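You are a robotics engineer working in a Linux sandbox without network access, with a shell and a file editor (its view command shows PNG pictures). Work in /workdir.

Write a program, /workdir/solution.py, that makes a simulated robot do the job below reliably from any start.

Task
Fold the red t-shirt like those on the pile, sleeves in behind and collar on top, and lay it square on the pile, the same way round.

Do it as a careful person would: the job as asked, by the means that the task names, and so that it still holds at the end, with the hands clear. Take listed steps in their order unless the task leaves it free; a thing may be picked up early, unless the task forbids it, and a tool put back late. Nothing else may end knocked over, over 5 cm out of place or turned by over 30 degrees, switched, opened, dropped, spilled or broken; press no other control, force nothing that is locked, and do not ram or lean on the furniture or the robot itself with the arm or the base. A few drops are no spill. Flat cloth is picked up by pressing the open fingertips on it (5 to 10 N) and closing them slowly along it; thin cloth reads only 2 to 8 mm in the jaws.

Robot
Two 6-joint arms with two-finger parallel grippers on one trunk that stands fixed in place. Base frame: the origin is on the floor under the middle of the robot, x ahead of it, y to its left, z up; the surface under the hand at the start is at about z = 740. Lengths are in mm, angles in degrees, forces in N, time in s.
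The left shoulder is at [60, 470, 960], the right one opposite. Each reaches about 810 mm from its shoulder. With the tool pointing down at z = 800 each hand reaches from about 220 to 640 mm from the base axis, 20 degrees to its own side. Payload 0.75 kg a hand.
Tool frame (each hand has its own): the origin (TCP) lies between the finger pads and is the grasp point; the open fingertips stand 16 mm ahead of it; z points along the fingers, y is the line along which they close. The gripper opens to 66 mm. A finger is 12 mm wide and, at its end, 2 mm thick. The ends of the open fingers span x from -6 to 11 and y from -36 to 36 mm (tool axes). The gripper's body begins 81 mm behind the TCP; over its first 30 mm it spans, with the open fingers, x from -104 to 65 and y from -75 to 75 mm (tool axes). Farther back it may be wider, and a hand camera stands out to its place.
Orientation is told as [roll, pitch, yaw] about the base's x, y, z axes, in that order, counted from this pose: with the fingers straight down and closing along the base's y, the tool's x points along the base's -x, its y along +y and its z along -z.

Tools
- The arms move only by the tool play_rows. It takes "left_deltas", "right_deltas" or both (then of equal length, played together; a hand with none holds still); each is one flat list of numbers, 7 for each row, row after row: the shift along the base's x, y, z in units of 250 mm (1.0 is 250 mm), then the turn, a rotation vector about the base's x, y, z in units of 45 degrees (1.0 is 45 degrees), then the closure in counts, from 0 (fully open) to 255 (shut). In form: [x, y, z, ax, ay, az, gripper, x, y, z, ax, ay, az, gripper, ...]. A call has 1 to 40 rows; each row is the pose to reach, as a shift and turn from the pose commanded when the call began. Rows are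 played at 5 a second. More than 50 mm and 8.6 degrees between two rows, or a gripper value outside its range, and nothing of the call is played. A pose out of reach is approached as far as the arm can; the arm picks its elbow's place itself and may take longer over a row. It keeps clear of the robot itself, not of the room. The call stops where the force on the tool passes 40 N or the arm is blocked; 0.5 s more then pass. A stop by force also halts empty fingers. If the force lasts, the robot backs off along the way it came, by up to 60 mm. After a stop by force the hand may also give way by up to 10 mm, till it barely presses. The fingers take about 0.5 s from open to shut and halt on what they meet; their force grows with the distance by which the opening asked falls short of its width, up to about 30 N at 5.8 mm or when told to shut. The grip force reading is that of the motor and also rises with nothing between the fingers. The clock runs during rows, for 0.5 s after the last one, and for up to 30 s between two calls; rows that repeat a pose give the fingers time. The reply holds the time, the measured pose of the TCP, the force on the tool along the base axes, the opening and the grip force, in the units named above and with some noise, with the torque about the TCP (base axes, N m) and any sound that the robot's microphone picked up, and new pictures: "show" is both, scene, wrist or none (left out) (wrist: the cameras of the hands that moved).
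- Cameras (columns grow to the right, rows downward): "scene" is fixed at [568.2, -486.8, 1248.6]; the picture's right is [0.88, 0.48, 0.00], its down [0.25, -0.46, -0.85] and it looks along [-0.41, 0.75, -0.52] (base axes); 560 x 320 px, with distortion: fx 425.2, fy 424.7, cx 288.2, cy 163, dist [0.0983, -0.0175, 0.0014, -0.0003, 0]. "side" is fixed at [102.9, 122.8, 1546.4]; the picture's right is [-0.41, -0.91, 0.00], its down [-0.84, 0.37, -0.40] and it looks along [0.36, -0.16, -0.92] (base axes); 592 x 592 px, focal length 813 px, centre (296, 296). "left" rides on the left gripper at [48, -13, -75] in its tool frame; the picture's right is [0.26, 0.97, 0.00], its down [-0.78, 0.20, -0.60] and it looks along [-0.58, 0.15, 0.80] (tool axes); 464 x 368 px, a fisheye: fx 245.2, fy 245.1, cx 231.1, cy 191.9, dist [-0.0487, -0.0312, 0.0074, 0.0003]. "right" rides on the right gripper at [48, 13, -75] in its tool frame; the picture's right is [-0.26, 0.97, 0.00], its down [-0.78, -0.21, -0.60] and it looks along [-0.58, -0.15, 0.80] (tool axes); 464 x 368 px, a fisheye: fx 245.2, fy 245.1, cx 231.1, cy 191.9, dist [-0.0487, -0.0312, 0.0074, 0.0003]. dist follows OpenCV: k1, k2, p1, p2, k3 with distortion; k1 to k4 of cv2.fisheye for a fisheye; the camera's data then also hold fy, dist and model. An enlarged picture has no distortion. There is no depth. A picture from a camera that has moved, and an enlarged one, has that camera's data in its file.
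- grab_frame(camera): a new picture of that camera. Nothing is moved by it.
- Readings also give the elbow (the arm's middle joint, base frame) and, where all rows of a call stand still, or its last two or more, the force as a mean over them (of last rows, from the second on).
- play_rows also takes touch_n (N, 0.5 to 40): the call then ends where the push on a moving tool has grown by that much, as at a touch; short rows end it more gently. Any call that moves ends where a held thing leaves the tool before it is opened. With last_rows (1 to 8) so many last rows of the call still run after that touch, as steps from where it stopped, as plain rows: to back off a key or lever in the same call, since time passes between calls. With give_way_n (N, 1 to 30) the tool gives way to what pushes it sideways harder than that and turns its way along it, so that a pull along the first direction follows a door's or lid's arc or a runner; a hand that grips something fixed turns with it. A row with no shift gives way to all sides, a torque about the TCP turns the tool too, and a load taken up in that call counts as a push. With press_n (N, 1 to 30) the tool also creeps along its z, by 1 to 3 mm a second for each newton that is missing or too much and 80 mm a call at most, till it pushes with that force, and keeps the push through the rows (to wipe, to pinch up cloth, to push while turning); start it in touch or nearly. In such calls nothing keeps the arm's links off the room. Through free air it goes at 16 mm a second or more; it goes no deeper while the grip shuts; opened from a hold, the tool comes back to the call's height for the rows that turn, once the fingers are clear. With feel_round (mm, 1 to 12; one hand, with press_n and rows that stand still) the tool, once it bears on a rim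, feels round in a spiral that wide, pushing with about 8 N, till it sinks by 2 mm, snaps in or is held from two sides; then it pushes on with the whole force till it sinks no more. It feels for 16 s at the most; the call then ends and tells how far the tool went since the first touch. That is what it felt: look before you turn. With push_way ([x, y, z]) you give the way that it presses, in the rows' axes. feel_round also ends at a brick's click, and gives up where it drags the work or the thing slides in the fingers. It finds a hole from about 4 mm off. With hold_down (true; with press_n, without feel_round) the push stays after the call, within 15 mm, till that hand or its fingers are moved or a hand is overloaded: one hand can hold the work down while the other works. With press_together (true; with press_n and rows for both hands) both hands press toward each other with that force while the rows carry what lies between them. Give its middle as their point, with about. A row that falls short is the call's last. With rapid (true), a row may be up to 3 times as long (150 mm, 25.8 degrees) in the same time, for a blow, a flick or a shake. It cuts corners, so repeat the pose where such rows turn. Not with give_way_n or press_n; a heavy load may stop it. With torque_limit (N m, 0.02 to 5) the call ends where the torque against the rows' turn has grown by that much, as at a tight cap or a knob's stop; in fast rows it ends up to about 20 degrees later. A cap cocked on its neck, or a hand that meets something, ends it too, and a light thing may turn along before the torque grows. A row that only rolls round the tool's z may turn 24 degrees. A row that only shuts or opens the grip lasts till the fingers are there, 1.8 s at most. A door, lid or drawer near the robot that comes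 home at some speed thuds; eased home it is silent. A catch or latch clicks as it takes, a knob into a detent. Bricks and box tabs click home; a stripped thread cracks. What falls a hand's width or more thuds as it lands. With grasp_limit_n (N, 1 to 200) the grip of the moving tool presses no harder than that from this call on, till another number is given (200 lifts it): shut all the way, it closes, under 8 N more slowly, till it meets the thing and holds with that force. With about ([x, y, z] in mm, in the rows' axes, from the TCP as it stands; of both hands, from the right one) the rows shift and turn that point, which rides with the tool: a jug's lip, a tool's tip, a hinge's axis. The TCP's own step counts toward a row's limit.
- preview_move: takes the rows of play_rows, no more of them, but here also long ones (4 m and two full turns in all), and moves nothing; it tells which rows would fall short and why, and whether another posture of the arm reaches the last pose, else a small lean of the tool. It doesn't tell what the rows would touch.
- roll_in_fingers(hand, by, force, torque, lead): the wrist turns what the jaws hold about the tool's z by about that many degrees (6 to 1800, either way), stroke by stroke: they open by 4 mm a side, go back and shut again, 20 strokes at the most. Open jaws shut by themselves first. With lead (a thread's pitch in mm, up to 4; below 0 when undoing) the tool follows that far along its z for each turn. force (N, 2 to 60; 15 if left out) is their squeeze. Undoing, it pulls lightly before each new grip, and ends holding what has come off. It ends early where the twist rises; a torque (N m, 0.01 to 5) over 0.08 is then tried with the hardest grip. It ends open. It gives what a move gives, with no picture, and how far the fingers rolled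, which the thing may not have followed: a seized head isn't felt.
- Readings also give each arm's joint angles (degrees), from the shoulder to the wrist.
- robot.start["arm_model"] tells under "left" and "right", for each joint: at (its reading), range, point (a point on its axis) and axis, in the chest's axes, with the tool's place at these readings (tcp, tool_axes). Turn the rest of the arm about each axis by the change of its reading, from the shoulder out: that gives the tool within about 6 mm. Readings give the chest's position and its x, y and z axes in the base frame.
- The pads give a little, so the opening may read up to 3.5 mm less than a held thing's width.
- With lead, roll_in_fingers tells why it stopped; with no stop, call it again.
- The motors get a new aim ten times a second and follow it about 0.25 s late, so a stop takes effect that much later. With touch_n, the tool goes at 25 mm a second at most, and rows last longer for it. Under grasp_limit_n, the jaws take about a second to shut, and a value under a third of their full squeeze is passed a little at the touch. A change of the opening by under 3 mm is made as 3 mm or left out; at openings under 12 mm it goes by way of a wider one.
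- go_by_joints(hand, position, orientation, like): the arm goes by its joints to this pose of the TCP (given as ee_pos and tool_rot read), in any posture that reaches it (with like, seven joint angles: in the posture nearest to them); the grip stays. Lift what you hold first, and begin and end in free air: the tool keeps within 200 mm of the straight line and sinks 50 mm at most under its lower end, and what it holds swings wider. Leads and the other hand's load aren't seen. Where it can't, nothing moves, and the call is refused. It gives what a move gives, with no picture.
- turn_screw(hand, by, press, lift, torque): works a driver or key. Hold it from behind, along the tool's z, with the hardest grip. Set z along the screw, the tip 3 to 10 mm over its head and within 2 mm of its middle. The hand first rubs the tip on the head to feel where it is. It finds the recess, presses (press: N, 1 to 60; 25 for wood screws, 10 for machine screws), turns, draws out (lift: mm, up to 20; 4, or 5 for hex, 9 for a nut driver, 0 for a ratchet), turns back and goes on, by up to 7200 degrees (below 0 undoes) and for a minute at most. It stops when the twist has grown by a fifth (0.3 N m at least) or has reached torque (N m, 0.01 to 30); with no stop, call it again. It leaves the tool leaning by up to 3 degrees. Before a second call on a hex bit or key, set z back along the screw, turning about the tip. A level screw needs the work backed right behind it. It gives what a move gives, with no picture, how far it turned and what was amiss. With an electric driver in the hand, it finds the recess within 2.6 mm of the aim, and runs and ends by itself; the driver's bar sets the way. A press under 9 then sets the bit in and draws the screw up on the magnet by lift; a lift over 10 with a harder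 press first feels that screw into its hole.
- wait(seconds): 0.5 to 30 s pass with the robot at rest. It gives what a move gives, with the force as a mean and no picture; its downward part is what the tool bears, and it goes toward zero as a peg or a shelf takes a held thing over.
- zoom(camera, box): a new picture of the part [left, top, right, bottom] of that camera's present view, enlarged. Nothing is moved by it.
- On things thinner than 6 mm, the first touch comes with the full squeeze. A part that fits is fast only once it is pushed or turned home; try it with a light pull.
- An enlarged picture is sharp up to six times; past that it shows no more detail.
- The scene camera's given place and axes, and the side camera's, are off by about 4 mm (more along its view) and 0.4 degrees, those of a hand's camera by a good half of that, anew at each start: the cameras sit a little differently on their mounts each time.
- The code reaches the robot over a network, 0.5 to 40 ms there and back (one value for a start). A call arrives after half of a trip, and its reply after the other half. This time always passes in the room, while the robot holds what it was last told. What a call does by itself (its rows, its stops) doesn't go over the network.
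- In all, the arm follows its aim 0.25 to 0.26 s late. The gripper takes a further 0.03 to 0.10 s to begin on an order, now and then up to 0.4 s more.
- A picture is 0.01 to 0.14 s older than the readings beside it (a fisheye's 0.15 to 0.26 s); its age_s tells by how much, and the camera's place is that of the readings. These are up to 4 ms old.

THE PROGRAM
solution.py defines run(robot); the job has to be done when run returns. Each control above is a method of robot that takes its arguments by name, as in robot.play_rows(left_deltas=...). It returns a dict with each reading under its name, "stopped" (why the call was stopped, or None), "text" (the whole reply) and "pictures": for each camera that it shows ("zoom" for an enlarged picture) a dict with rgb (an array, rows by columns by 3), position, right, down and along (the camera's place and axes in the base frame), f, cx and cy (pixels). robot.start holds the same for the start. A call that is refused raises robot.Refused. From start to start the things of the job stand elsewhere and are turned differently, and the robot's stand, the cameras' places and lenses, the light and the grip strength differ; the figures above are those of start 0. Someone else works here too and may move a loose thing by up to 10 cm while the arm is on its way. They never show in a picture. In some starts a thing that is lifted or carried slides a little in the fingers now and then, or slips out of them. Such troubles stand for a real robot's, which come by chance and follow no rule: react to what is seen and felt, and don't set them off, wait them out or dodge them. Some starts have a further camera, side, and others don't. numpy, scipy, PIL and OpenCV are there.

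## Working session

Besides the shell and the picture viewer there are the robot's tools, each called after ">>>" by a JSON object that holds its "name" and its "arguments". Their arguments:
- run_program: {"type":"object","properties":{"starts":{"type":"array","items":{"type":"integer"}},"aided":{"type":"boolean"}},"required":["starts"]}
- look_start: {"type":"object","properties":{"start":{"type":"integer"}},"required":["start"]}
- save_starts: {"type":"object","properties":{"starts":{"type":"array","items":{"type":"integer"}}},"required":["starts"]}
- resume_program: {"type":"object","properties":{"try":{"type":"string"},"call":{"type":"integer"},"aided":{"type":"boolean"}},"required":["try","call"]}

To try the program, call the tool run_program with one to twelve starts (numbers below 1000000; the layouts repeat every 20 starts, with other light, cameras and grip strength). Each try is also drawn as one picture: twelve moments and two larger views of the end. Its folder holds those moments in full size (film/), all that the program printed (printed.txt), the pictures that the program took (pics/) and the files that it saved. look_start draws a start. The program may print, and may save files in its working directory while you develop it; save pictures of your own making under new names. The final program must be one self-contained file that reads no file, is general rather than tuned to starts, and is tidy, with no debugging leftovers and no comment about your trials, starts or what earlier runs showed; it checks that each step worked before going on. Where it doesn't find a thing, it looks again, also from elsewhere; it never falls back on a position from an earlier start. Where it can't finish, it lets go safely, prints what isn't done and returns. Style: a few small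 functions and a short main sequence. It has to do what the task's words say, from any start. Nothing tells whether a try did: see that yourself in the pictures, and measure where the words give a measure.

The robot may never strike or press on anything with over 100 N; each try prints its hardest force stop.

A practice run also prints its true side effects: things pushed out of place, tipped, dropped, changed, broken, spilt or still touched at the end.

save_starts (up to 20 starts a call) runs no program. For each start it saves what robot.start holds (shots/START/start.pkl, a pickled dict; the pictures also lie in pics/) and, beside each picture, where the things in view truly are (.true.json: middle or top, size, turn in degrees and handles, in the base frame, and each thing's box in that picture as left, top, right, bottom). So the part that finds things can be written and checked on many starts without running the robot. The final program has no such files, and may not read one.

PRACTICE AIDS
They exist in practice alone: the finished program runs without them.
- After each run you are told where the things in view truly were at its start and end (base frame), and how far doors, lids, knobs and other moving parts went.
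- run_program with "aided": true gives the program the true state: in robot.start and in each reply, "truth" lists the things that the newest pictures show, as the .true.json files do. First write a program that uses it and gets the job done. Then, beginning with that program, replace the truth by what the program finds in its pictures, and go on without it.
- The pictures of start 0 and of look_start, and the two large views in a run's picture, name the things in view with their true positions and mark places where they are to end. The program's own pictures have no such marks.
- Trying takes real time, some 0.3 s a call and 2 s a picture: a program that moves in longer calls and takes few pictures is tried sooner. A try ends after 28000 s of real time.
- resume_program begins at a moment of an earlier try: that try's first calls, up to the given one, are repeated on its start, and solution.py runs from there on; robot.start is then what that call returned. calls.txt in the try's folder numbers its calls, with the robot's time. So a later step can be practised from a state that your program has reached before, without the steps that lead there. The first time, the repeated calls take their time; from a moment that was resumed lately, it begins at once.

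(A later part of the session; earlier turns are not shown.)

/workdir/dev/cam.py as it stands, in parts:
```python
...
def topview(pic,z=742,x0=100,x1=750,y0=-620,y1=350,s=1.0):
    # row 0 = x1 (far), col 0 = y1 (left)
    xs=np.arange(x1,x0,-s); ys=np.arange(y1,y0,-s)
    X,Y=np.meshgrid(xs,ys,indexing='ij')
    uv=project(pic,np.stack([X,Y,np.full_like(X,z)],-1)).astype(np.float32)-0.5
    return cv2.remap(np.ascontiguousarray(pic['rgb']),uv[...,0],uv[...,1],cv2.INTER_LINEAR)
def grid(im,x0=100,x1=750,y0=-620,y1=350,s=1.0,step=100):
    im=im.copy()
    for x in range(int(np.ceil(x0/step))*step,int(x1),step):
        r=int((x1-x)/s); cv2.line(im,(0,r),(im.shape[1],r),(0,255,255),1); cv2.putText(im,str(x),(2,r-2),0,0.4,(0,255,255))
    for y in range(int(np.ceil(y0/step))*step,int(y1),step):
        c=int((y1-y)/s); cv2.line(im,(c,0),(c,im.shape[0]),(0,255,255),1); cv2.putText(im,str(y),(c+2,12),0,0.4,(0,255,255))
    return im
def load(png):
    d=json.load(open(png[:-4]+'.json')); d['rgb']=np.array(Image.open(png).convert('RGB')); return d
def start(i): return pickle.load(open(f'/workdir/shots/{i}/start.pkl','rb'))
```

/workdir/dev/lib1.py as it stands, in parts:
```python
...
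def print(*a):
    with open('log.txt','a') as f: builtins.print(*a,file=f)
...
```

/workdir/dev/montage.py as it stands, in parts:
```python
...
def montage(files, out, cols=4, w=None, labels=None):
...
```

View /workdir/start0/pics/000_scene.png

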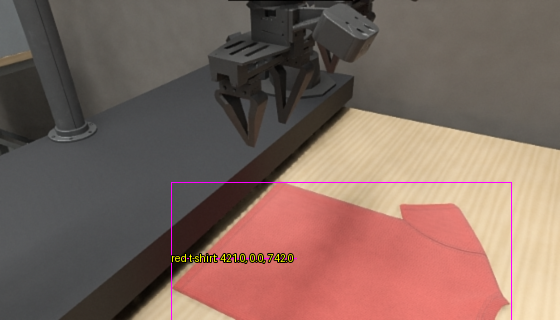

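View /workdir/runs/009_start17/film.png

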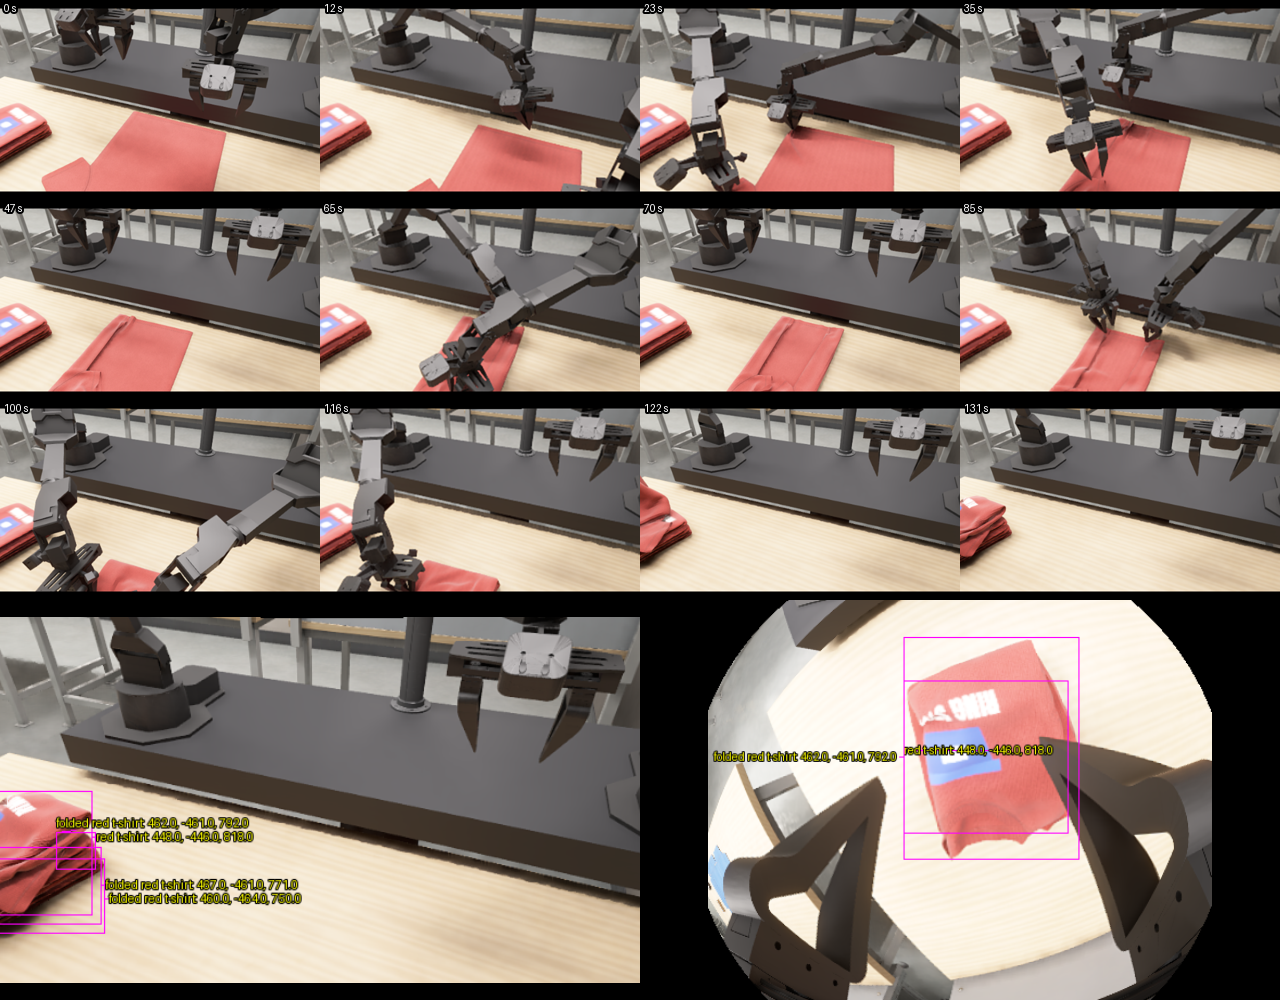

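```bash
cd /workdir/dev; cat stages.py; cat mock.py; cat cam.py; cat piles.py; cat ../shots/0/pics/*scene.true.json; ls ../runs/009_start17 ../runs/009_start17/pics
```

```text
# stages.py run idxs starts : rectified side views (+ final hand view with 'e', 'c' = final scene)
import sys,glob
from cam import *; from montage import montage
run=sys.argv[1]; idx=sys.argv[2].split(','); cols=int(sys.argv[3]); ims=[];L=[]
for st in sys.argv[4:]:
    d=f'/workdir/runs/{run}_start{st}/pics/'; fs=sorted(glob.glob(d+'*_side.png'))
    for i in idx:
        if i=='e':
            f=sorted(glob.glob(d+'*_right.png'))[-1]; p=load(f); c=p['position']; box=dict(x0=c[0]-90,x1=c[0]+290,y0=c[1]-160,y1=c[1]+160,s=1.25)
            ims.append(topview(p,z=815,**box)); L.append(f'{st} end'); continue
        i=int(i)
        if i>=len(fs) or -i>len(fs): continue
        box=dict(x0=180,x1=680,y0=-170,y1=150,s=1.25)
        ims.append(topview(load(fs[i]),z=746,**box)); L.append(f'{st} {fs[i][-12:-9]}')
montage(ims,'/workdir/dev/m1.png',cols,None,L)
import sys,os,pickle,numpy as np,cv2
from scipy.spatial.transform import Rotation as Rot
from cam import start
st=int(sys.argv[1]); os.makedirs('/tmp/mock',exist_ok=True); os.chdir('/tmp/mock'); open('log.txt','w').close()
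G={}; exec(compile(open('/workdir/solution.py').read(),'solution.py','exec'),G)
D=G['FINGERS_DOWN']
class Arm:
    def __init__(s,m):
        s.m=m; s.q0=np.radians(m['at']); s.q=s.q0.copy(); s.ax=np.array(m['axis']); s.pt=np.array(m['point'])+[0,0,960]
        s.p0=np.array(m['tcp'])+[0,0,960]; s.R0=Rot.from_matrix(np.array(m['tool_axes']).T); s.rng=np.array(m['range']); s.ext=np.array([[999.,-999]]*7)
    def fk(s,q):
        R=np.eye(3); t=np.zeros(3); A=[];Pt=[]
        for i in range(7):
            A.append(R@s.ax[i]); Pt.append(R@s.pt[i]+t)
            r=Rot.from_rotvec(s.ax[i]*(q[i]-s.q0[i])).as_matrix(); t=t+R@(s.pt[i]-r@s.pt[i]); R=R@r
        p=R@s.p0+t; A=np.array(A); return p,Rot.from_matrix(R)*s.R0,np.vstack([np.cross(A,p-np.array(Pt)).T,A.T*200])
    def ik(s,p,R):
        for _ in range(30):
            a,b,J=s.fk(s.q); e=np.r_[p-a,(R*b.inv()).as_rotvec()*200]
            if np.linalg.norm(e)<.3: break
            s.q=s.q+np.clip(np.linalg.solve(J.T@J+30*np.eye(7),J.T@e),-.3,.3)
        d=np.degrees(s.q); s.ext[:,0]=np.minimum(s.ext[:,0],d); s.ext[:,1]=np.maximum(s.ext[:,1],d)
        bad=[i for i in range(7) if i!=2 and not s.rng[i,0]+1.5<d[i]<s.rng[i,1]-1.5]
        return (bad,d.round(),round(np.linalg.norm(e))) if bad or np.linalg.norm(e)>2 else None
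class Robot:
    class Refused(Exception): pass
    def __init__(s):
        s.start=start(st); s.t=0; s.n=0
        import json,glob
        tr=[t for f in glob.glob(f'/workdir/shots/{st}/pics/*right.true.json') for t in (lambda d: d if isinstance(d,list) else d.get('things',d))(json.load(open(f)))]
        s.start['truth']=tr; s.r={k:v for k,v in s.start.items() if k!='pictures'}
        s.arm={h:Arm(s.start['arm_model'][h]) for h in ('left','right')}
        s.cam={}
        for h in s.arm:
            p=s.start['pictures'][h]; R=Rot.from_euler('xyz',s.r[h+'_tool_rot'],degrees=True).as_matrix()
            s.cam[h]=(R.T@(np.array(p['position'])-s.r[h+'_ee_pos']),{k:R.T@p[k] for k in('right','down','along')})
    def play_rows(s,**kw):
        for h in s.arm:
            if h+'_deltas' not in kw: continue
            rows=np.array(kw[h+'_deltas']).reshape(-1,7); assert len(rows)<=40
            d=np.diff(np.vstack([np.zeros(7),rows]),axis=0); assert np.linalg.norm(d[:,:3],axis=1).max()*250<50,'long'
            p0=np.array(s.r[h+'_ee_pos']); R0=Rot.from_euler('xyz',s.r[h+'_tool_rot'],degrees=True); told=False; Rp=R0
            for row in rows:
                p=p0+row[:3]*250; R=Rot.from_rotvec(np.radians(row[3:6]*45))*R0; assert np.degrees((R*Rp.inv()).magnitude())<8.6; Rp=R
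                b=s.arm[h].ik(p,R*D)
                if b and not told:
                    f=sys._getframe(1)
                    while f.f_code.co_name in('move','must'): f=f.f_back
                    print('LIMIT',f.f_code.co_name,f.f_lineno,h,p.round(),b); told=True
            s.r[h+'_ee_pos']=list(p); s.r[h+'_tool_rot']=list(R.as_euler('xyz',degrees=True)); s.r[h+'_finger_gap']=max(2.5,66*(1-rows[-1,6]/255))
        s.t+=len(rows)*.2+.5; s.n+=1; s.r['time_s']=s.t; s.r['text']=''; return dict(s.r)
    def grab_frame(s,camera):
        p=dict(s.start['pictures'][camera]); s.n+=1
        if camera in s.cam:
            R=Rot.from_euler('xyz',s.r[camera+'_tool_rot'],degrees=True).as_matrix(); o,A=s.cam[camera]
            p['position']=list(R@o+s.r[camera+'_ee_pos']); p.update({k:list(R@v) for k,v in A.items()})
        im=np.full_like(p['rgb'],(200,180,140))
        for poly,z in WORLD():
            X=np.dstack(np.meshgrid(np.arange(poly[:,0].min(),poly[:,0].max(),.5),np.arange(poly[:,1].min(),poly[:,1].max(),.5)))
            m=np.zeros(X.shape[:2],np.uint8); cv2.fillPoly(m,[np.int32((poly-X[0,0])*2)],1); Q=X[m>0]
            u,v=G['pixels'](p,np.c_[Q,np.full(len(Q),z)]); u=np.int32(u+.5); v=np.int32(v+.5); ok=(u>=0)&(v>=0)&(u<im.shape[1])&(v<im.shape[0])
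            k=np.zeros(im.shape[:2],np.uint8); k[v[ok],u[ok]]=1; im[cv2.morphologyEx(k,cv2.MORPH_CLOSE,np.ones((3,3)))>0]=(190,70,65)
        p['rgb']=im; return {**s.r,'pictures':{camera:p}}
true=G['Shirt'](); true.pose=np.array([190.,0,0]); rb=Robot()
pl=max((t for t in rb.start['truth'] if t['name'].startswith('folded')),key=lambda t:t['centre'][2]); PILE=np.array([*pl['centre'][:2],pl['yaw']+90])
def WORLD(): return [(true.outline(),742),(G['place'](PILE,np.array([(-115,-95),(115,-95),(115,95),(-115,95.)])),802)]
_s,_f=G['slide'],G['fold']
def slide(arms,shirt,pose,*a): r=_s(arms,shirt,pose,*a); true.pose=pose.copy(); return r
def fold(arms,shirt,grips,crease,pose):
    r=_f(arms,shirt,grips,crease,pose); true.pose=pose.copy(); a,b=crease
    if abs(a[0]-b[0])>100: true.sides['left' if a[1]>0 else 'right']=np.array([abs(a[1]),abs(b[1]),0])
    else:
        for h in true.sides: true.sides[h][2]=a[0]
    return r
G['slide'],G['fold']=slide,fold
G['run'](rb); print(st,'time',round(rb.t),'calls',rb.n)
if len(sys.argv)>2:
    for h in rb.arm: print(h,rb.arm[h].ext.round().T)
import numpy as np, cv2, pickle, json
from PIL import Image
def project(pic, P):
    P=np.asarray(P,float)
    R=np.array([pic['right'],pic['down'],pic['along']],float)
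    c=(P-np.asarray(pic['position'],float))@R.T
    z=c[...,2]; model=pic.get('model'); fx=pic['f']; fy=pic.get('fy',fx)
    if model=='fisheye':
        r=np.hypot(c[...,0],c[...,1])+1e-9
        th=np.arctan2(r,z); k=pic['dist']; t2=th*th
        d=th*(1+t2*(k[0]+t2*(k[1]+t2*(k[2]+t2*k[3]))))
        x=c[...,0]/r*d; y=c[...,1]/r*d; ok=th<1.2
    else:
        zz=np.maximum(z,1e-3); x=c[...,0]/zz; y=c[...,1]/zz; r2=x*x+y*y; ok=(z>1)&(r2<1.5)
        if model=='radial':
            k1,k2,p1,p2,k3=pic['dist']; g=1+r2*(k1+r2*(k2+r2*k3))
            x,y=x*g+2*p1*x*y+p2*(r2+2*x*x), y*g+p1*(r2+2*y*y)+2*p2*x*y
    u=fx*x+pic['cx']; v=fy*y+pic['cy']
    return np.stack([np.where(ok,u,-1e4),np.where(ok,v,-1e4)],-1)
def topview(pic,z=742,x0=100,x1=750,y0=-620,y1=350,s=1.0):
    # row 0 = x1 (far), col 0 = y1 (left)
    xs=np.arange(x1,x0,-s); ys=np.arange(y1,y0,-s)
    X,Y=np.meshgrid(xs,ys,indexing='ij')
    uv=project(pic,np.stack([X,Y,np.full_like(X,z)],-1)).astype(np.float32)-0.5
    return cv2.remap(np.ascontiguousarray(pic['rgb']),uv[...,0],uv[...,1],cv2.INTER_LINEAR)
def grid(im,x0=100,x1=750,y0=-620,y1=350,s=1.0,step=100):
    im=im.copy()
    for x in range(int(np.ceil(x0/step))*step,int(x1),step):
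        r=int((x1-x)/s); cv2.line(im,(0,r),(im.shape[1],r),(0,255,255),1); cv2.putText(im,str(x),(2,r-2),0,0.4,(0,255,255))
    for y in range(int(np.ceil(y0/step))*step,int(y1),step):
        c=int((y1-y)/s); cv2.line(im,(c,0),(c,im.shape[0]),(0,255,255),1); cv2.putText(im,str(y),(c+2,12),0,0.4,(0,255,255))
    return im
def load(png):
    d=json.load(open(png[:-4]+'.json')); d['rgb']=np.array(Image.open(png).convert('RGB')); return d
def start(i): return pickle.load(open(f'/workdir/shots/{i}/start.pkl','rb'))
import json,glob,numpy as np
from cam import *
for i in range(20):
    tr=[t for f in glob.glob(f'/workdir/shots/{i}/pics/*right.true.json') for t in (lambda d: d if isinstance(d,list) else d.get('things',d))(json.load(open(f)))]
    p=max((t for t in tr if t['name'].startswith('folded')),key=lambda t:t['centre'][2]); a=np.radians(p['yaw']+90); c=np.array(p['centre'][:2])
    R=np.array([[np.cos(a),-np.sin(a)],[np.sin(a),np.cos(a)]]); K=np.array([(-115,95),(115,95),(115,-95),(-115,-95)])@R.T+c
    print(i,c,round(np.degrees(a)),'nearleft',K[0].round(),'dL',round(np.linalg.norm(K[0]-(60,470))),'farleft',K[1].round(),'nearright',K[3].round(),{t['name'] for t in tr}-{'red t-shirt','folded red t-shirt'})
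print(p)
{"time_s": 0.0, "things": [{"name": "red t-shirt", "centre": [421.0, 0.0, 742.0], "corners": [[536.0, -252.0, 743.0], [536.0, 252.0, 743.0], [190.0, 166.0, 742.0], [190.0, -167.0, 742.0]], "top_z": 748.0, "own_corners": [[190.0, -167.0, 742.0], [190.0, 166.0, 742.0], [536.0, 252.0, 743.0], [536.0, -252.0, 743.0]], "lies_open": 1.0, "neck": [624.0, 0.0, 742.0], "box": [171, 182, 511, 330]}, {"name": "folded red t-shirt", "centre": [411.0, -410.0, 792.0], "size": [189.0, 229.0, 21.0], "yaw": -90.0, "tilt": 0, "foot_top_z": [782.0, 802.0]}, {"name": "folded red t-shirt", "centre": [419.0, -403.0, 771.0], "size": [189.0, 229.0, 21.0], "yaw": -88.0, "tilt": 0, "foot_top_z": [758.0, 783.0]}, {"name": "folded red t-shirt", "centre": [411.0, -412.0, 750.0], "size": [189.0, 229.0, 21.0], "yaw": -91.0, "tilt": 0, "foot_top_z": [738.0, 762.0]}]}../runs/009_start17:
calls.txt
film
film.png
log.txt
pics
printed.txt
solution.py

../runs/009_start17/pics:
000_left.json
000_left.png
000_right.json
000_right.png
000_scene.json
000_scene.png
000_side.json
000_side.png
002_left.json
002_left.png
003_right.json
003_right.png
004_scene.json
004_scene.png
005_side.json
005_side.png
007_right.json
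007_right.png
008_scene.json
008_scene.png
013_left.json
013_left.png
014_right.json
014_right.png
015_scene.json
015_scene.png
016_side.json
016_side.png
018_right.json
018_right.png
019_left.json
019_left.png
028_scene.json
028_scene.png
032_left.json
032_left.png
033_right.json
033_right.png
034_scene.json
034_scene.png
035_side.json
035_side.png
040_left.json
040_left.png
041_right.json
041_right.png
042_scene.json
042_scene.png
043_side.json
043_side.png
045_left.json
045_left.png
046_right.json
046_right.png
056_scene.json
056_scene.png
059_left.json
059_left.png
060_right.json
060_right.png
061_scene.json
061_scene.png
062_side.json
062_side.png
067_left.json
067_left.png
068_right.json
068_right.png
069_scene.json
069_scene.png
070_side.json
070_side.png
072_left.json
072_left.png
073_right.json
073_right.png
083_scene.json
083_scene.png
087_left.json
087_left.png
088_right.json
088_right.png
089_scene.json
089_scene.png
090_side.json
090_side.png
092_right.json
092_right.png
098_right.json
098_right.png
101_scene.json
101_scene.png
102_right.json
102_right.png
104_scene.json
104_scene.png
105_right.json
105_right.png
108_right.json
108_right.png
109_scene.json
109_scene.png
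```

```bash
cd /workdir/dev; python3 stages.py 009 2,4,-2,-1,e 5 17 1 13 29 39; python3 piles.py
```

```text
0 [ 411. -410.] 0 nearleft [ 296. -315.] dL 820 farleft [ 526. -315.] nearright [ 296. -505.] set()
1 [ 376. -444.] 5 nearleft [ 253. -359.] dL 852 farleft [ 482. -339.] nearright [ 270. -549.] set()
2 [ 305. -353.] 1 nearleft [ 188. -260.] dL 741 farleft [ 418. -256.] nearright [ 192. -450.] set()
3 [ 430. -405.] 3 nearleft [ 310. -316.] dL 825 farleft [ 540. -304.] nearright [ 320. -506.] set()
4 [ 390. -422.] -27 nearleft [ 331. -285.] dL 802 farleft [ 536. -390.] nearright [ 244. -454.] set()
5 [ 390. -401.] -8 nearleft [ 289. -291.] dL 795 farleft [ 517. -323.] nearright [ 263. -479.] set()
6 [ 348. -373.] -6 nearleft [ 244. -266.] dL 759 farleft [ 472. -291.] nearright [ 224. -455.] set()
7 [ 404. -438.] -18 nearleft [ 324. -312.] dL 825 farleft [ 543. -383.] nearright [ 265. -493.] set()
8 [ 355. -356.] -8 nearleft [ 254. -246.] dL 742 farleft [ 482. -278.] nearright [ 228. -434.] set()
9 [ 342. -442.] 16 nearleft [ 205. -382.] dL 865 farleft [ 426. -319.] nearright [ 258. -565.] set()
10 [ 383. -409.] -30 nearleft [ 331. -269.] dL 787 farleft [ 530. -384.] nearright [ 236. -434.] set()
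11 [ 404. -440.] 27 nearleft [ 258. -408.] dL 900 farleft [ 463. -303.] nearright [ 345. -577.] set()Traceback (most recent call last):
  File "/workdir/dev/piles.py", line 5, in <module>
    p=max((t for t in tr if t['name'].startswith('folded')),key=lambda t:t['centre'][2]); a=np.radians(p['yaw']+90); c=np.array(p['centre'][:2])
ValueError: max() iterable argument is empty
```

View /workdir/dev/m1.png

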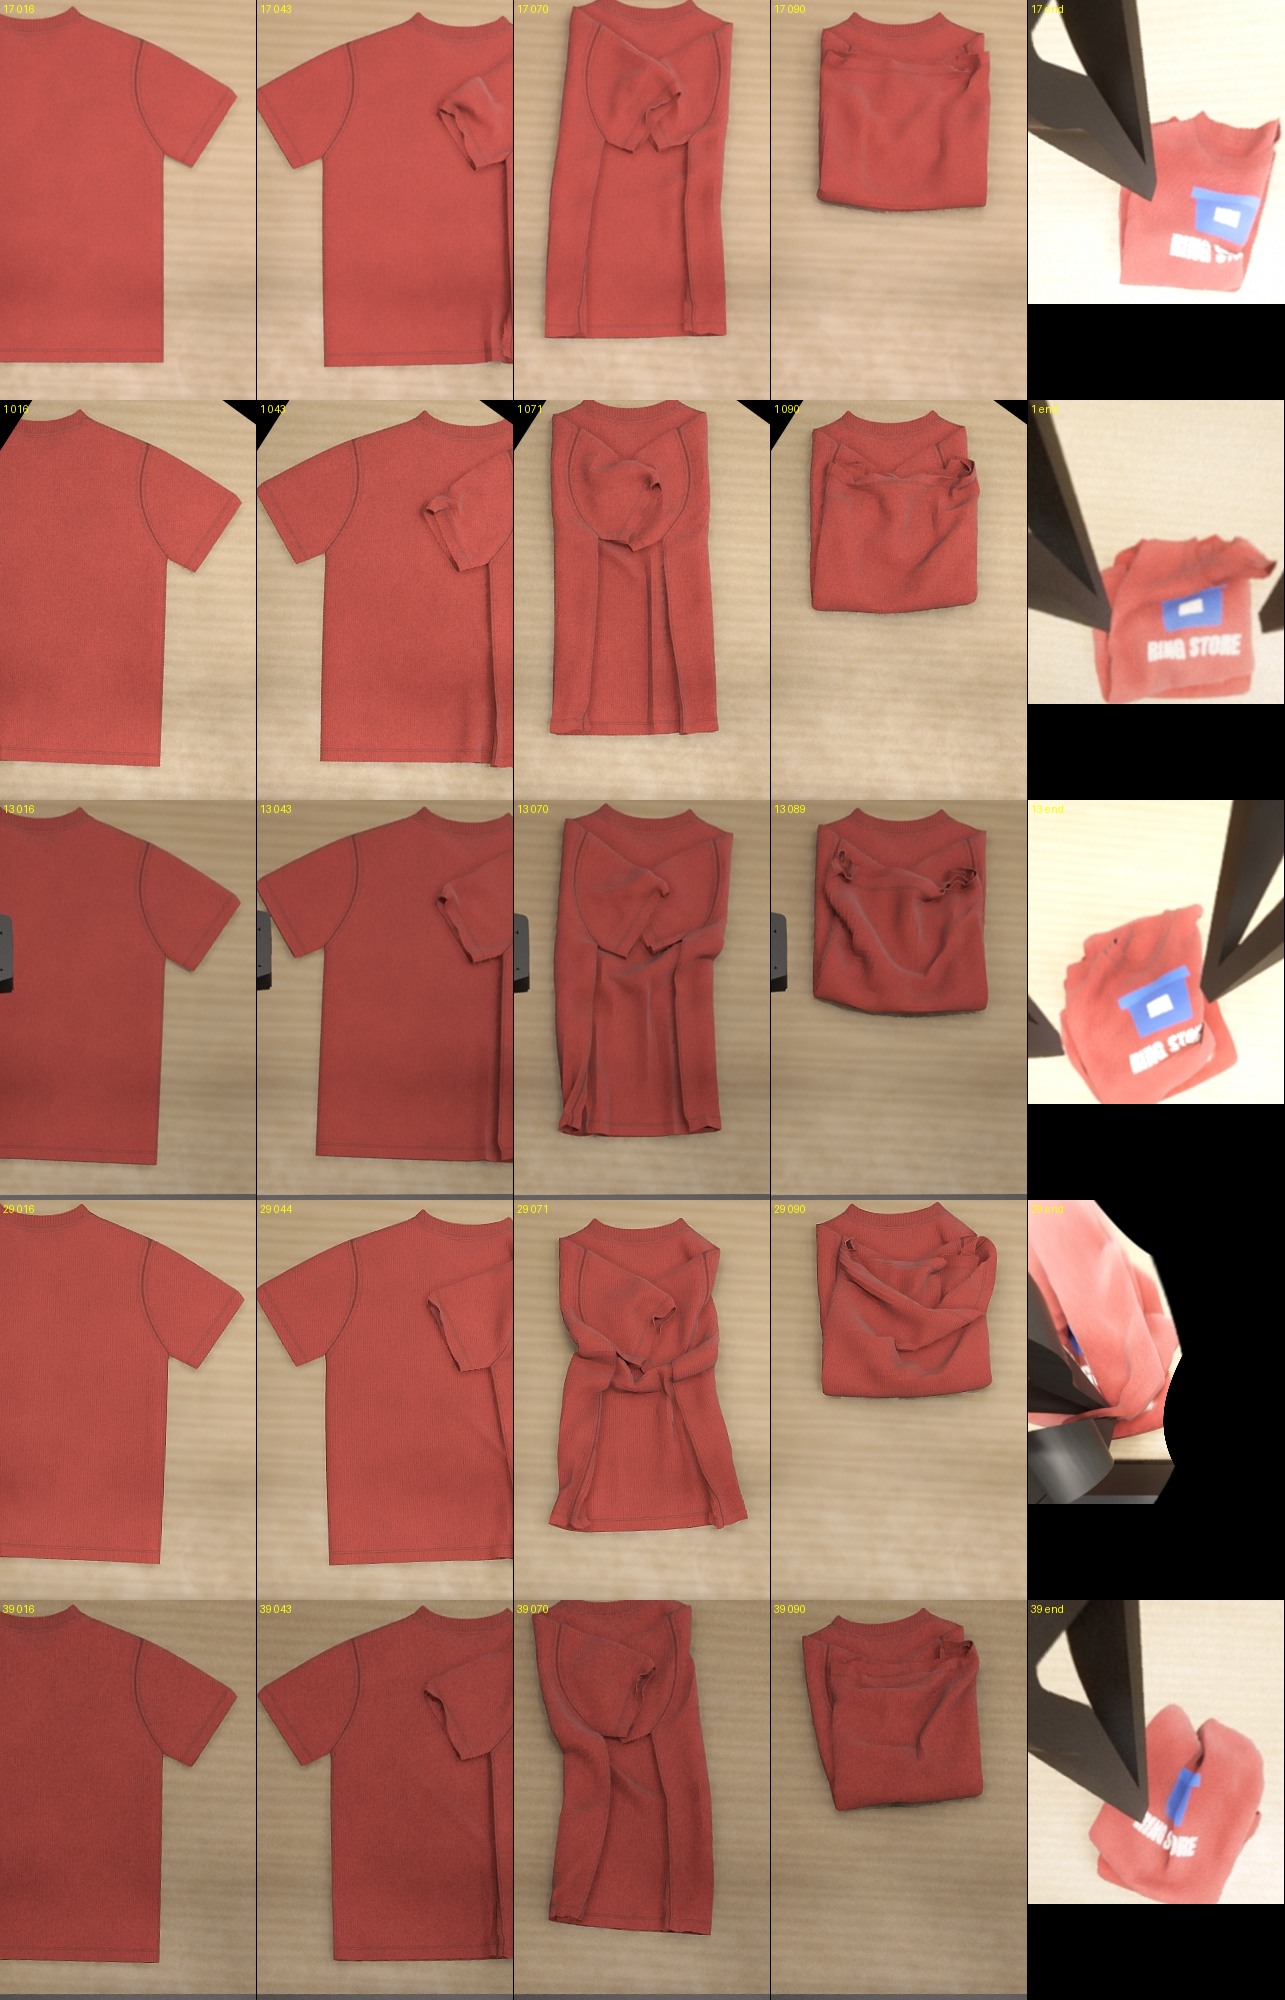

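```bash
cd /workdir; grep -l press_n dev/*.py; grep -n "press_n" dev/e*.py dev/act*.py dev/lib*.py | cut -c1-220 | head; grep -E "pinch|shift" runs/009_start17/log.txt | cut -c1-150 | head -60; cat dev/montage.py
```

```text
dev/e1.py
dev/e1.py:9:    r=b.rows('press',right_deltas=[0,0,0,0,0,0,0]*5,press_n=7); print(r['text'])
dev/e1.py:13:    r=b.rows('close',right_deltas=fl,press_n=7); print(r['text']); b.grip['right']=255
  pinch:390 t=18.1/95 r aim=[ 534.8 -122.9  778.4] lag=[-2.5  1.6  2.4] F=[0.5, 0.6, 1.0] gap=40.0
  pinch:390 t=18.1/95 l aim=[258.1 -52.2 778.4] lag=[1.1 4.  7. ] F=[0.8, -1.1, 1.3] gap=40.2
shift right [-5.7  3.8]
shift left [-3.1 -2.1]
  pinch:396 t=19.1/101 r aim=[ 531.5 -120.6  754.4] lag=[-0.6 -1.6  2.2] F=[0.3, 0.1, 1.9] gap=40.0
  pinch:396 t=19.1/101 l aim=[253.9 -58.4 754.4] lag=[1.7 8.3 2.4] F=[-2.3, 6.4, 2.1] gap=40.2
  pinch:398 t=20.0/107 r aim=[ 529.7 -117.5  733.2] lag=[ 1.2 -5.3  6.9] F=[0.3, 0.7, 10.2] gap=40.5
  pinch:398 t=20.0/107 l aim=[253.3 -62.7 733. ] lag=[2.  8.4 8.2] F=[-5.2, 13.5, 8.9] gap=38.9
  pinch:400 t=22.7/170 r aim=[ 529.7 -117.5  732.1] lag=[ 2.1 -3.2  8.2] F=[-3.1, -3.0, 6.3] gap=2.2
  pinch:400 t=22.7/170 l aim=[253.3 -62.7 731.8] lag=[3.5 2.5 9.5] F=[-1.5, 3.9, 9.7] gap=2.5
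  pinch:401 t=23.6/189 r aim=[ 529.1 -119.1  751. ] lag=[ -2.6  -5.4 -10.1] F=[3.4, 1.4, -0.1] gap=2.2
  pinch:401 t=23.6/189 l aim=[255.  -54.4 751. ] lag=[-2.4  4.5 -9.4] F=[2.1, -7.5, -1.2] gap=2.4
pinch right 0 2.2 {'gap': 40, 'bite': 26, 'tilt': 4, 'stay': 0}
pinch left 0 2.4 {'gap': 40, 'bite': 26, 'tilt': 4, 'stay': 0}
  pinch:390 t=50.6/497 l aim=[536.2 130.4 778.4] lag=[-1.8 -3.6  4. ] F=[-0.2, -0.7, 0.8] gap=40.6
  pinch:390 t=50.6/497 r aim=[258.8  62.7 778.4] lag=[ 1.3 -3.   0.9] F=[0.2, -0.9, 0.8] gap=40.0
shift left [-4.3 -2.5]
shift right [-4.4  1.1]
  pinch:396 t=51.6/500 l aim=[533.7 131.6 754.4] lag=[-2.7 -1.9  2.1] F=[0.7, -0.8, 1.0] gap=40.6
  pinch:396 t=51.6/500 r aim=[253.1  66.8 754.4] lag=[-1.3 -6.1 -1.2] F=[-1.9, -6.7, 1.7] gap=40.0
  pinch:398 t=52.5/509 l aim=[534.6 129.8 733.3] lag=[-4.4  0.4  9. ] F=[-7.3, 4.0, 11.8] gap=41.2
  pinch:398 t=52.5/509 r aim=[255.7  69.8 736.6] lag=[-2.9 -5.   2.8] F=[-5.0, -11.2, 6.8] gap=39.3
  pinch:400 t=59.5/636 l aim=[534.6 129.8 732.2] lag=[ 0.7 -2.7 10.3] F=[-4.7, 2.9, 8.6] gap=5.4
  pinch:400 t=59.5/636 r aim=[255.7  69.8 735.5] lag=[-0.9 -2.1  4.1] F=[0.8, 2.7, 7.2] gap=2.1
  pinch:401 t=60.4/653 l aim=[531.9 127.9 751. ] lag=[-1.6  2.  -8.2] F=[5.6, -3.5, 0.3] gap=5.1
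  pinch:401 t=60.4/653 r aim=[254.4  63.7 751. ] lag=[ -2.6  -5.2 -11.1] F=[1.9, 7.7, -0.4] gap=2.1
pinch left 0 5.1 {'gap': 40, 'bite': 26, 'tilt': 4, 'stay': 0}
pinch right 0 2.1 {'gap': 40, 'bite': 26, 'tilt': 4, 'stay': 0}
  pinch:390 t=84.3/825 l aim=[270.1  63.  778.5] lag=[2.8 4.  6.7] F=[0.1, -0.7, 0.9] gap=45.4
  pinch:390 t=84.3/825 r aim=[281.6 -62.  778.5] lag=[-0.  -3.5  4.2] F=[0.0, 0.1, 0.4] gap=43.0
shift left [-2.4  2.4]
shift right [-9.5 -0.8]
  pinch:396 t=85.2/829 l aim=[265.   61.4 754.5] lag=[4.9 4.6 7.5] F=[0.0, 0.2, 2.2] gap=45.4
  pinch:396 t=85.2/829 r aim=[272.1 -59.3 754.5] lag=[ 3.  -4.5  4.1] F=[1.0, 0.8, 1.7] gap=43.0
  pinch:398 t=86.7/843 l aim=[262.8  60.9 728.1] lag=[ 5.8  4.7 15.3] F=[-3.6, 11.3, 23.8] gap=44.2
  pinch:398 t=86.7/843 r aim=[269.1 -58.3 731.4] lag=[ 5.  -5.2  8.5] F=[-0.5, -3.1, 11.4] gap=43.0
  pinch:400 t=93.8/932 l aim=[262.8  60.9 726.8] lag=[10.6 -2.6 17.5] F=[2.4, 2.7, 14.4] gap=8.1
  pinch:400 t=93.8/932 r aim=[269.1 -58.3 730.2] lag=[ 5.5 -0.2 10.7] F=[1.5, -2.9, 10.3] gap=6.8
  pinch:401 t=95.2/950 l aim=[267.8  65.5 751. ] lag=[-2.4  3.6 -1.9] F=[1.5, -3.8, -2.9] gap=3.3
  pinch:401 t=95.2/950 r aim=[272.1 -62.8 751. ] lag=[-1.3 -3.6 -3.9] F=[3.0, 3.2, -1.8] gap=6.1
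pinch left 0 3.3 {'gap': 44, 'bite': 30, 'tilt': 4, 'stay': 0}
pinch right 0 6.1 {'gap': 44, 'bite': 30, 'tilt': 4, 'stay': 0}
  pinch:390 t=112.3/1074 r aim=[ 533.  -113.9  782.6] lag=[-2.5  1.1  0.4] F=[0.3, 0.8, 1.1] gap=46.0
shift right [-0.  5.]
  pinch:396 t=113.2/1079 r aim=[ 535.5 -110.   758.6] lag=[-6.3 -4.3 -2.5] F=[-4.8, -3.1, 1.0] gap=46.0
  pinch:398 t=114.1/1087 r aim=[ 539.3 -104.6  742.1] lag=[-5.4 -6.6 -0.6] F=[-6.2, -3.7, 3.1] gap=46.0
  pinch:400 t=115.8/1107 r aim=[539.3 -97.9 737.6] lag=[ 0.1 -4.5  4.2] F=[-5.1, -5.3, 6.7] gap=6.5
  pinch:401 t=116.8/1119 r aim=[ 533.  -102.2  751. ] lag=[-1.2 -4.3 -8. ] F=[6.6, 3.4, 0.5] gap=6.5
pinch right 0 6.5 {'gap': 46, 'bite': 34, 'tilt': 14, 'stay': 0.3}
import sys, numpy as np
from PIL import Image, ImageDraw
def montage(files, out, cols=4, w=None, labels=None):
    ims=[Image.open(f).convert('RGB') if isinstance(f,str) else Image.fromarray(f) for f in files]
    if w: ims=[i.resize((w,int(i.height*w/i.width)),Image.LANCZOS) for i in ims]
    W=max(i.width for i in ims);H=max(i.height for i in ims)
    rows=(len(ims)+cols-1)//cols
    M=Image.new('RGB',(W*cols,H*rows))
    for k,i in enumerate(ims):
        M.paste(i,((k%cols)*W,(k//cols)*H))
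        lab=labels[k] if labels else (files[k][-28:] if isinstance(files[k],str) else str(k))
        ImageDraw.Draw(M).text(((k%cols)*W+3,(k//cols)*H+3),lab,fill=(255,255,0))
    M.save(out)
if __name__=='__main__':
    montage(sys.argv[4:],sys.argv[1],int(sys.argv[2]),int(sys.argv[3]) or None)
```

```bash
cd /workdir/dev; cat > t1.py <<'E'
from cam import *; from montage import montage
import glob
ims=[];L=[]
for st in (17,11,13,14,1,19):
    d=f'/workdir/runs/009_start{st}/pics/'
    fs=sorted(glob.glob(d+'*_right.png'))
    p=load(fs[2]); box=dict(x0=100,x1=1100,y0=-900,y1=100,s=2.5)
    ims.append(grid(topview(p,z=741,**box),**box)); L.append(str(st))
montage(ims,'m1.png',3,None,L)
E
python3 t1.py; python3 - <<'E'
import pickle
s=pickle.load(open('/workdir/shots/0/start.pkl','rb'))
print(s['arm_model']['right'])
import json,glob,numpy as np
for i in range(20):
    tr=[t for f in glob.glob(f'/workdir/shots/{i}/pics/*.true.json') for t in json.load(open(f))['things']]
    tr=[t for t in tr if t['name'].startswith('folded')]
    if not tr: print(i,None); continue
    p=max(tr,key=lambda t:t['centre'][2]); print(i,p['centre'],p['yaw']+90,p['size'],len(glob.glob(f'/workdir/shots/{i}/pics/*side.png')))
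E
```

```text
{'at': [52.77, 20.49, 0.0, 67.67, 0.05, 93.14, 52.4], 'range': [[-175.0, 175.0], [-104.0, 70.0], [0.0, 0.0], [2.0, 178.0], [-175.0, 175.0], [-105.0, 126.0], [-175.0, 175.0]], 'point': [[60.0, -470.0, -48.0], [60.0, -470.0, 0.0], [60.0, -470.0, 0.0], [157.3, -342.0, 260.2], [278.2, -182.8, 266.6], [338.7, -103.2, 269.7], [337.2, -105.1, 165.0]], 'axis': [[0.0, 0.0, 1.0], [-0.7962, 0.605, 0.0], [0.0, 0.0, 0.0], [-0.7962, 0.605, 0.0], [0.6047, 0.7958, 0.0319], [-0.7962, 0.605, 0.0009], [-0.0146, -0.0176, -0.9997]], 'slides': [False, False, False, False, False, False, False], 'tcp': [335.9, -106.7, 70.1], 'tool_axes': [[-0.9999, -0.0056, 0.0139], [-0.0059, 0.9998, -0.0175], [-0.0138, -0.0176, -0.9998]]}
0 [411.0, -410.0, 792.0] 0.0 [189.0, 229.0, 21.0] 1
1 [376.0, -444.0, 792.0] 5.0 [189.0, 229.0, 21.0] 1
2 [305.0, -353.0, 792.0] 1.0 [189.0, 229.0, 21.0] 1
3 [430.0, -405.0, 792.0] 3.0 [189.0, 229.0, 21.0] 1
4 [390.0, -422.0, 792.0] -27.0 [189.0, 229.0, 21.0] 1
5 [390.0, -401.0, 792.0] -8.0 [189.0, 229.0, 21.0] 1
6 [348.0, -373.0, 792.0] -6.0 [189.0, 229.0, 21.0] 1
7 [404.0, -438.0, 792.0] -18.0 [189.0, 229.0, 21.0] 1
8 [355.0, -356.0, 792.0] -8.0 [189.0, 229.0, 21.0] 1
9 [342.0, -442.0, 792.0] 16.0 [189.0, 229.0, 21.0] 1
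10 [383.0, -409.0, 792.0] -30.0 [189.0, 229.0, 21.0] 1
11 [404.0, -440.0, 792.0] 27.0 [189.0, 229.0, 21.0] 1
12 None
13 [386.0, -448.0, 792.0] 25.0 [189.0, 229.0, 21.0] 1
14 [442.0, -400.0, 792.0] -24.0 [189.0, 229.0, 21.0] 1
15 [449.0, -423.0, 792.0] -5.0 [189.0, 229.0, 21.0] 1
16 [443.0, -385.0, 792.0] -10.0 [189.0, 229.0, 21.0] 1
17 [462.0, -462.0, 792.0] -17.0 [189.0, 229.0, 21.0] 1
18 [307.0, -377.0, 792.0] 1.0 [189.0, 229.0, 21.0] 1
19 [374.0, -435.0, 792.0] -18.0 [189.0, 229.0, 21.0] 1
```

View /workdir/dev/m1.png

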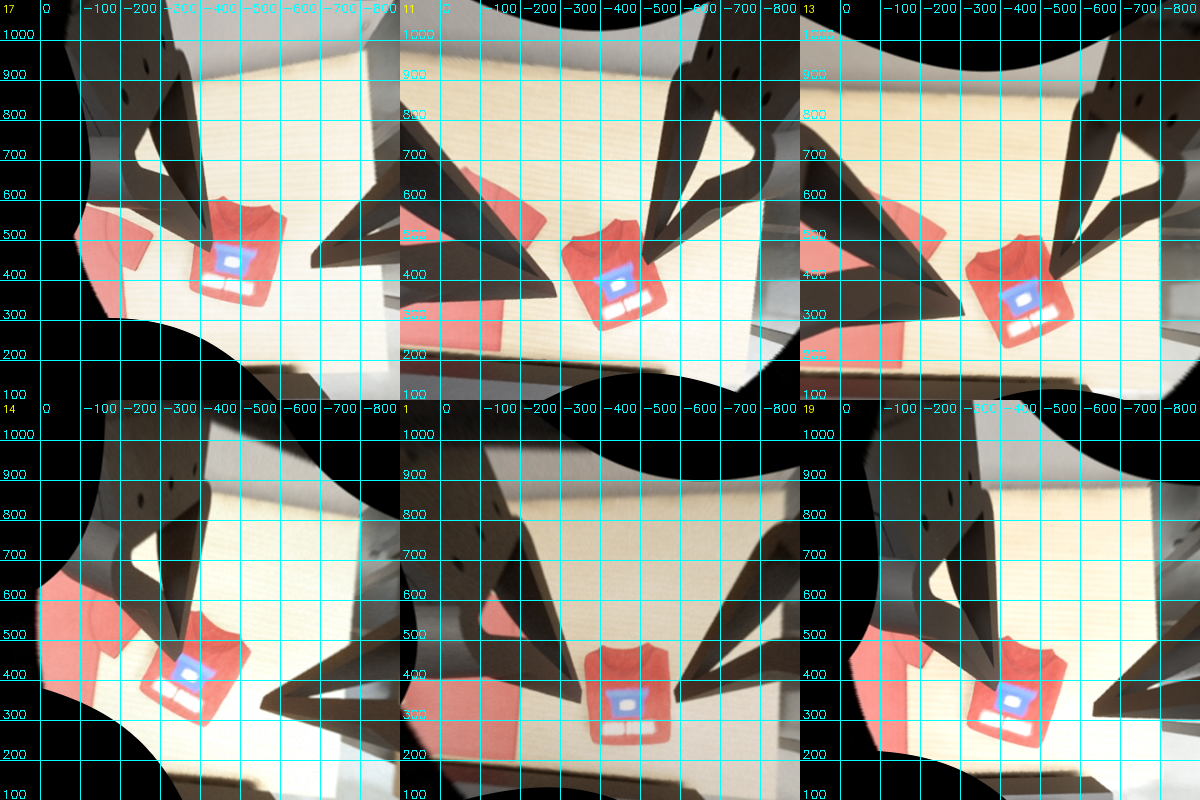

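```bash
cd /workdir; cat > dev/t2.py <<'E'
import re,glob,numpy as np
np.set_printoptions(precision=1,suppress=True,linewidth=200)
R=[]
for f in sorted(glob.glob('runs/009_*/log.txt')):
    last={}; out=[]
    for l in open(f):
        m=re.match(r'\s+(\w+):(\d+) t=\S+ (\w) aim=\[(.*?)\] lag=\[(.*?)\] F=\[(.*?)\] gap=(\S+)',l)
        if not m: continue
        fn,ln,h=m[1],int(m[2]),m[3]; a=np.array(m[4].split(),float); g=np.array(m[5].split(),float); F=np.array(m[6].split(','),float)
        if fn=='pinch' and ln==390: last[h]=g[2]
        if fn=='pinch' and ln==398 and a[2]<741: out.append(f"{h}{a[0]:.0f}:{last[h]:+.0f},{a[2]-742:+.0f},{a[2]+g[2]-742:+.0f},F{F[2]:.0f}"); R.append([last[h],a[2]-742,a[2]+g[2]-742,F[2]])
    print(f[9:-8],' '.join(out))
R=np.array(R); print(R.mean(0),R.std(0)); 
A=np.c_[R[:,:3],np.ones(len(R))]; c=np.linalg.lstsq(A,R[:,3],rcond=None)[0]; print(c,(A@c-R[:,3]).std())
E
python3 dev/t2.py; cd dev; python3 - <<'E'
from montage import montage
import glob
fs=[]
for st in (17,1,13,119):
    f=sorted(glob.glob(f'/workdir/runs/009_start{st}/pics/*_scene.png'))
    fs+=f[-3:-1]
    fs+=sorted(glob.glob(f'/workdir/runs/009_start{st}/pics/*_right.png'))[-3:-2]
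montage(fs,'m1.png',3,440)
E
```

```text
start1 r531:+4,-11,-1,F11 l238:+2,-9,+2,F12 l542:+5,-9,+1,F12 r259:+1,-9,-0,F11 l264:+7,-14,+2,F16 r268:+7,-13,-1,F17 r532:+0,-5,+2,F11
start11 r549:+2,-9,+3,F12 l261:+3,-10,-1,F14 l537:+9,-14,-0,F11 r237:+9,-15,+1,F11 l260:+11,-19,+1,F19 r280:+11,-17,+4,F17
start119 r538:+2,-7,-2,F8 l262:+3,-11,+0,F10 l557:+2,-9,+0,F9 l274:+6,-13,-0,F18 r278:+5,-13,-3,F8 r530:+0,-5,+2,F9
start13 r531:+2,-8,+1,F11 l249:+4,-9,+1,F14 l558:+1,-8,+0,F11 r264:+4,-3,+3,F6 l270:+7,-12,+0,F19 r274:+6,-13,+1,F14
start139 r533:+2,-7,-1,F10 l259:+2,-8,+1,F10 l535:+2,-8,+0,F10 l292:+4,-11,+1,F17 r275:+6,-12,-2,F10 r434:+2,-4,+2,F8
start14 r532:+2,-8,+2,F13 l252:+3,-5,-1,F6 l547:+2,-8,-2,F10 r254:+2,-6,+0,F10
start17 r530:+2,-9,-2,F10 l253:+7,-9,-1,F9 l535:+4,-9,+0,F12 r256:+1,-5,-3,F7 l263:+7,-14,+1,F24 r269:+4,-11,-2,F11
start19 r537:+0,-8,-2,F8 l256:+2,-9,+0,F11 l548:+2,-9,-1,F12 r273:+1,-10,-3,F6 l281:+4,-11,+0,F15 r282:+7,-15,-3,F16 r529:+2,-5,+4,F11
start24 r536:+1,-12,-1,F13 l244:+3,-11,-1,F14 l539:+4,-13,-2,F14 r249:+3,-13,-1,F14 l264:+8,-18,+1,F24 r278:+7,-16,-0,F20 r535:+2,-1,+8,F15
start29 l243:+4,-5,+3,F11 l552:+2,-2,+3,F12 r246:+0,-4,-0,F8 l273:+7,-10,+7,F20 r277:+3,-9,+3,F12
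start39 l258:+4,-9,-0,F10 l544:+4,-11,-1,F11 r258:-1,-4,-4,F5 l290:+6,-13,-1,F11 r269:+3,-9,-2,F10 r435:+3,-4,+1,F9
start59 l270:+3,-10,-0,F11 l543:+0,-8,-1,F11
[ 3.7 -9.5  0.3 12.1] [2.6 3.7 2.1 3.9]
[-0.1 -0.9  1.   4.2] 2.318397236976791
```

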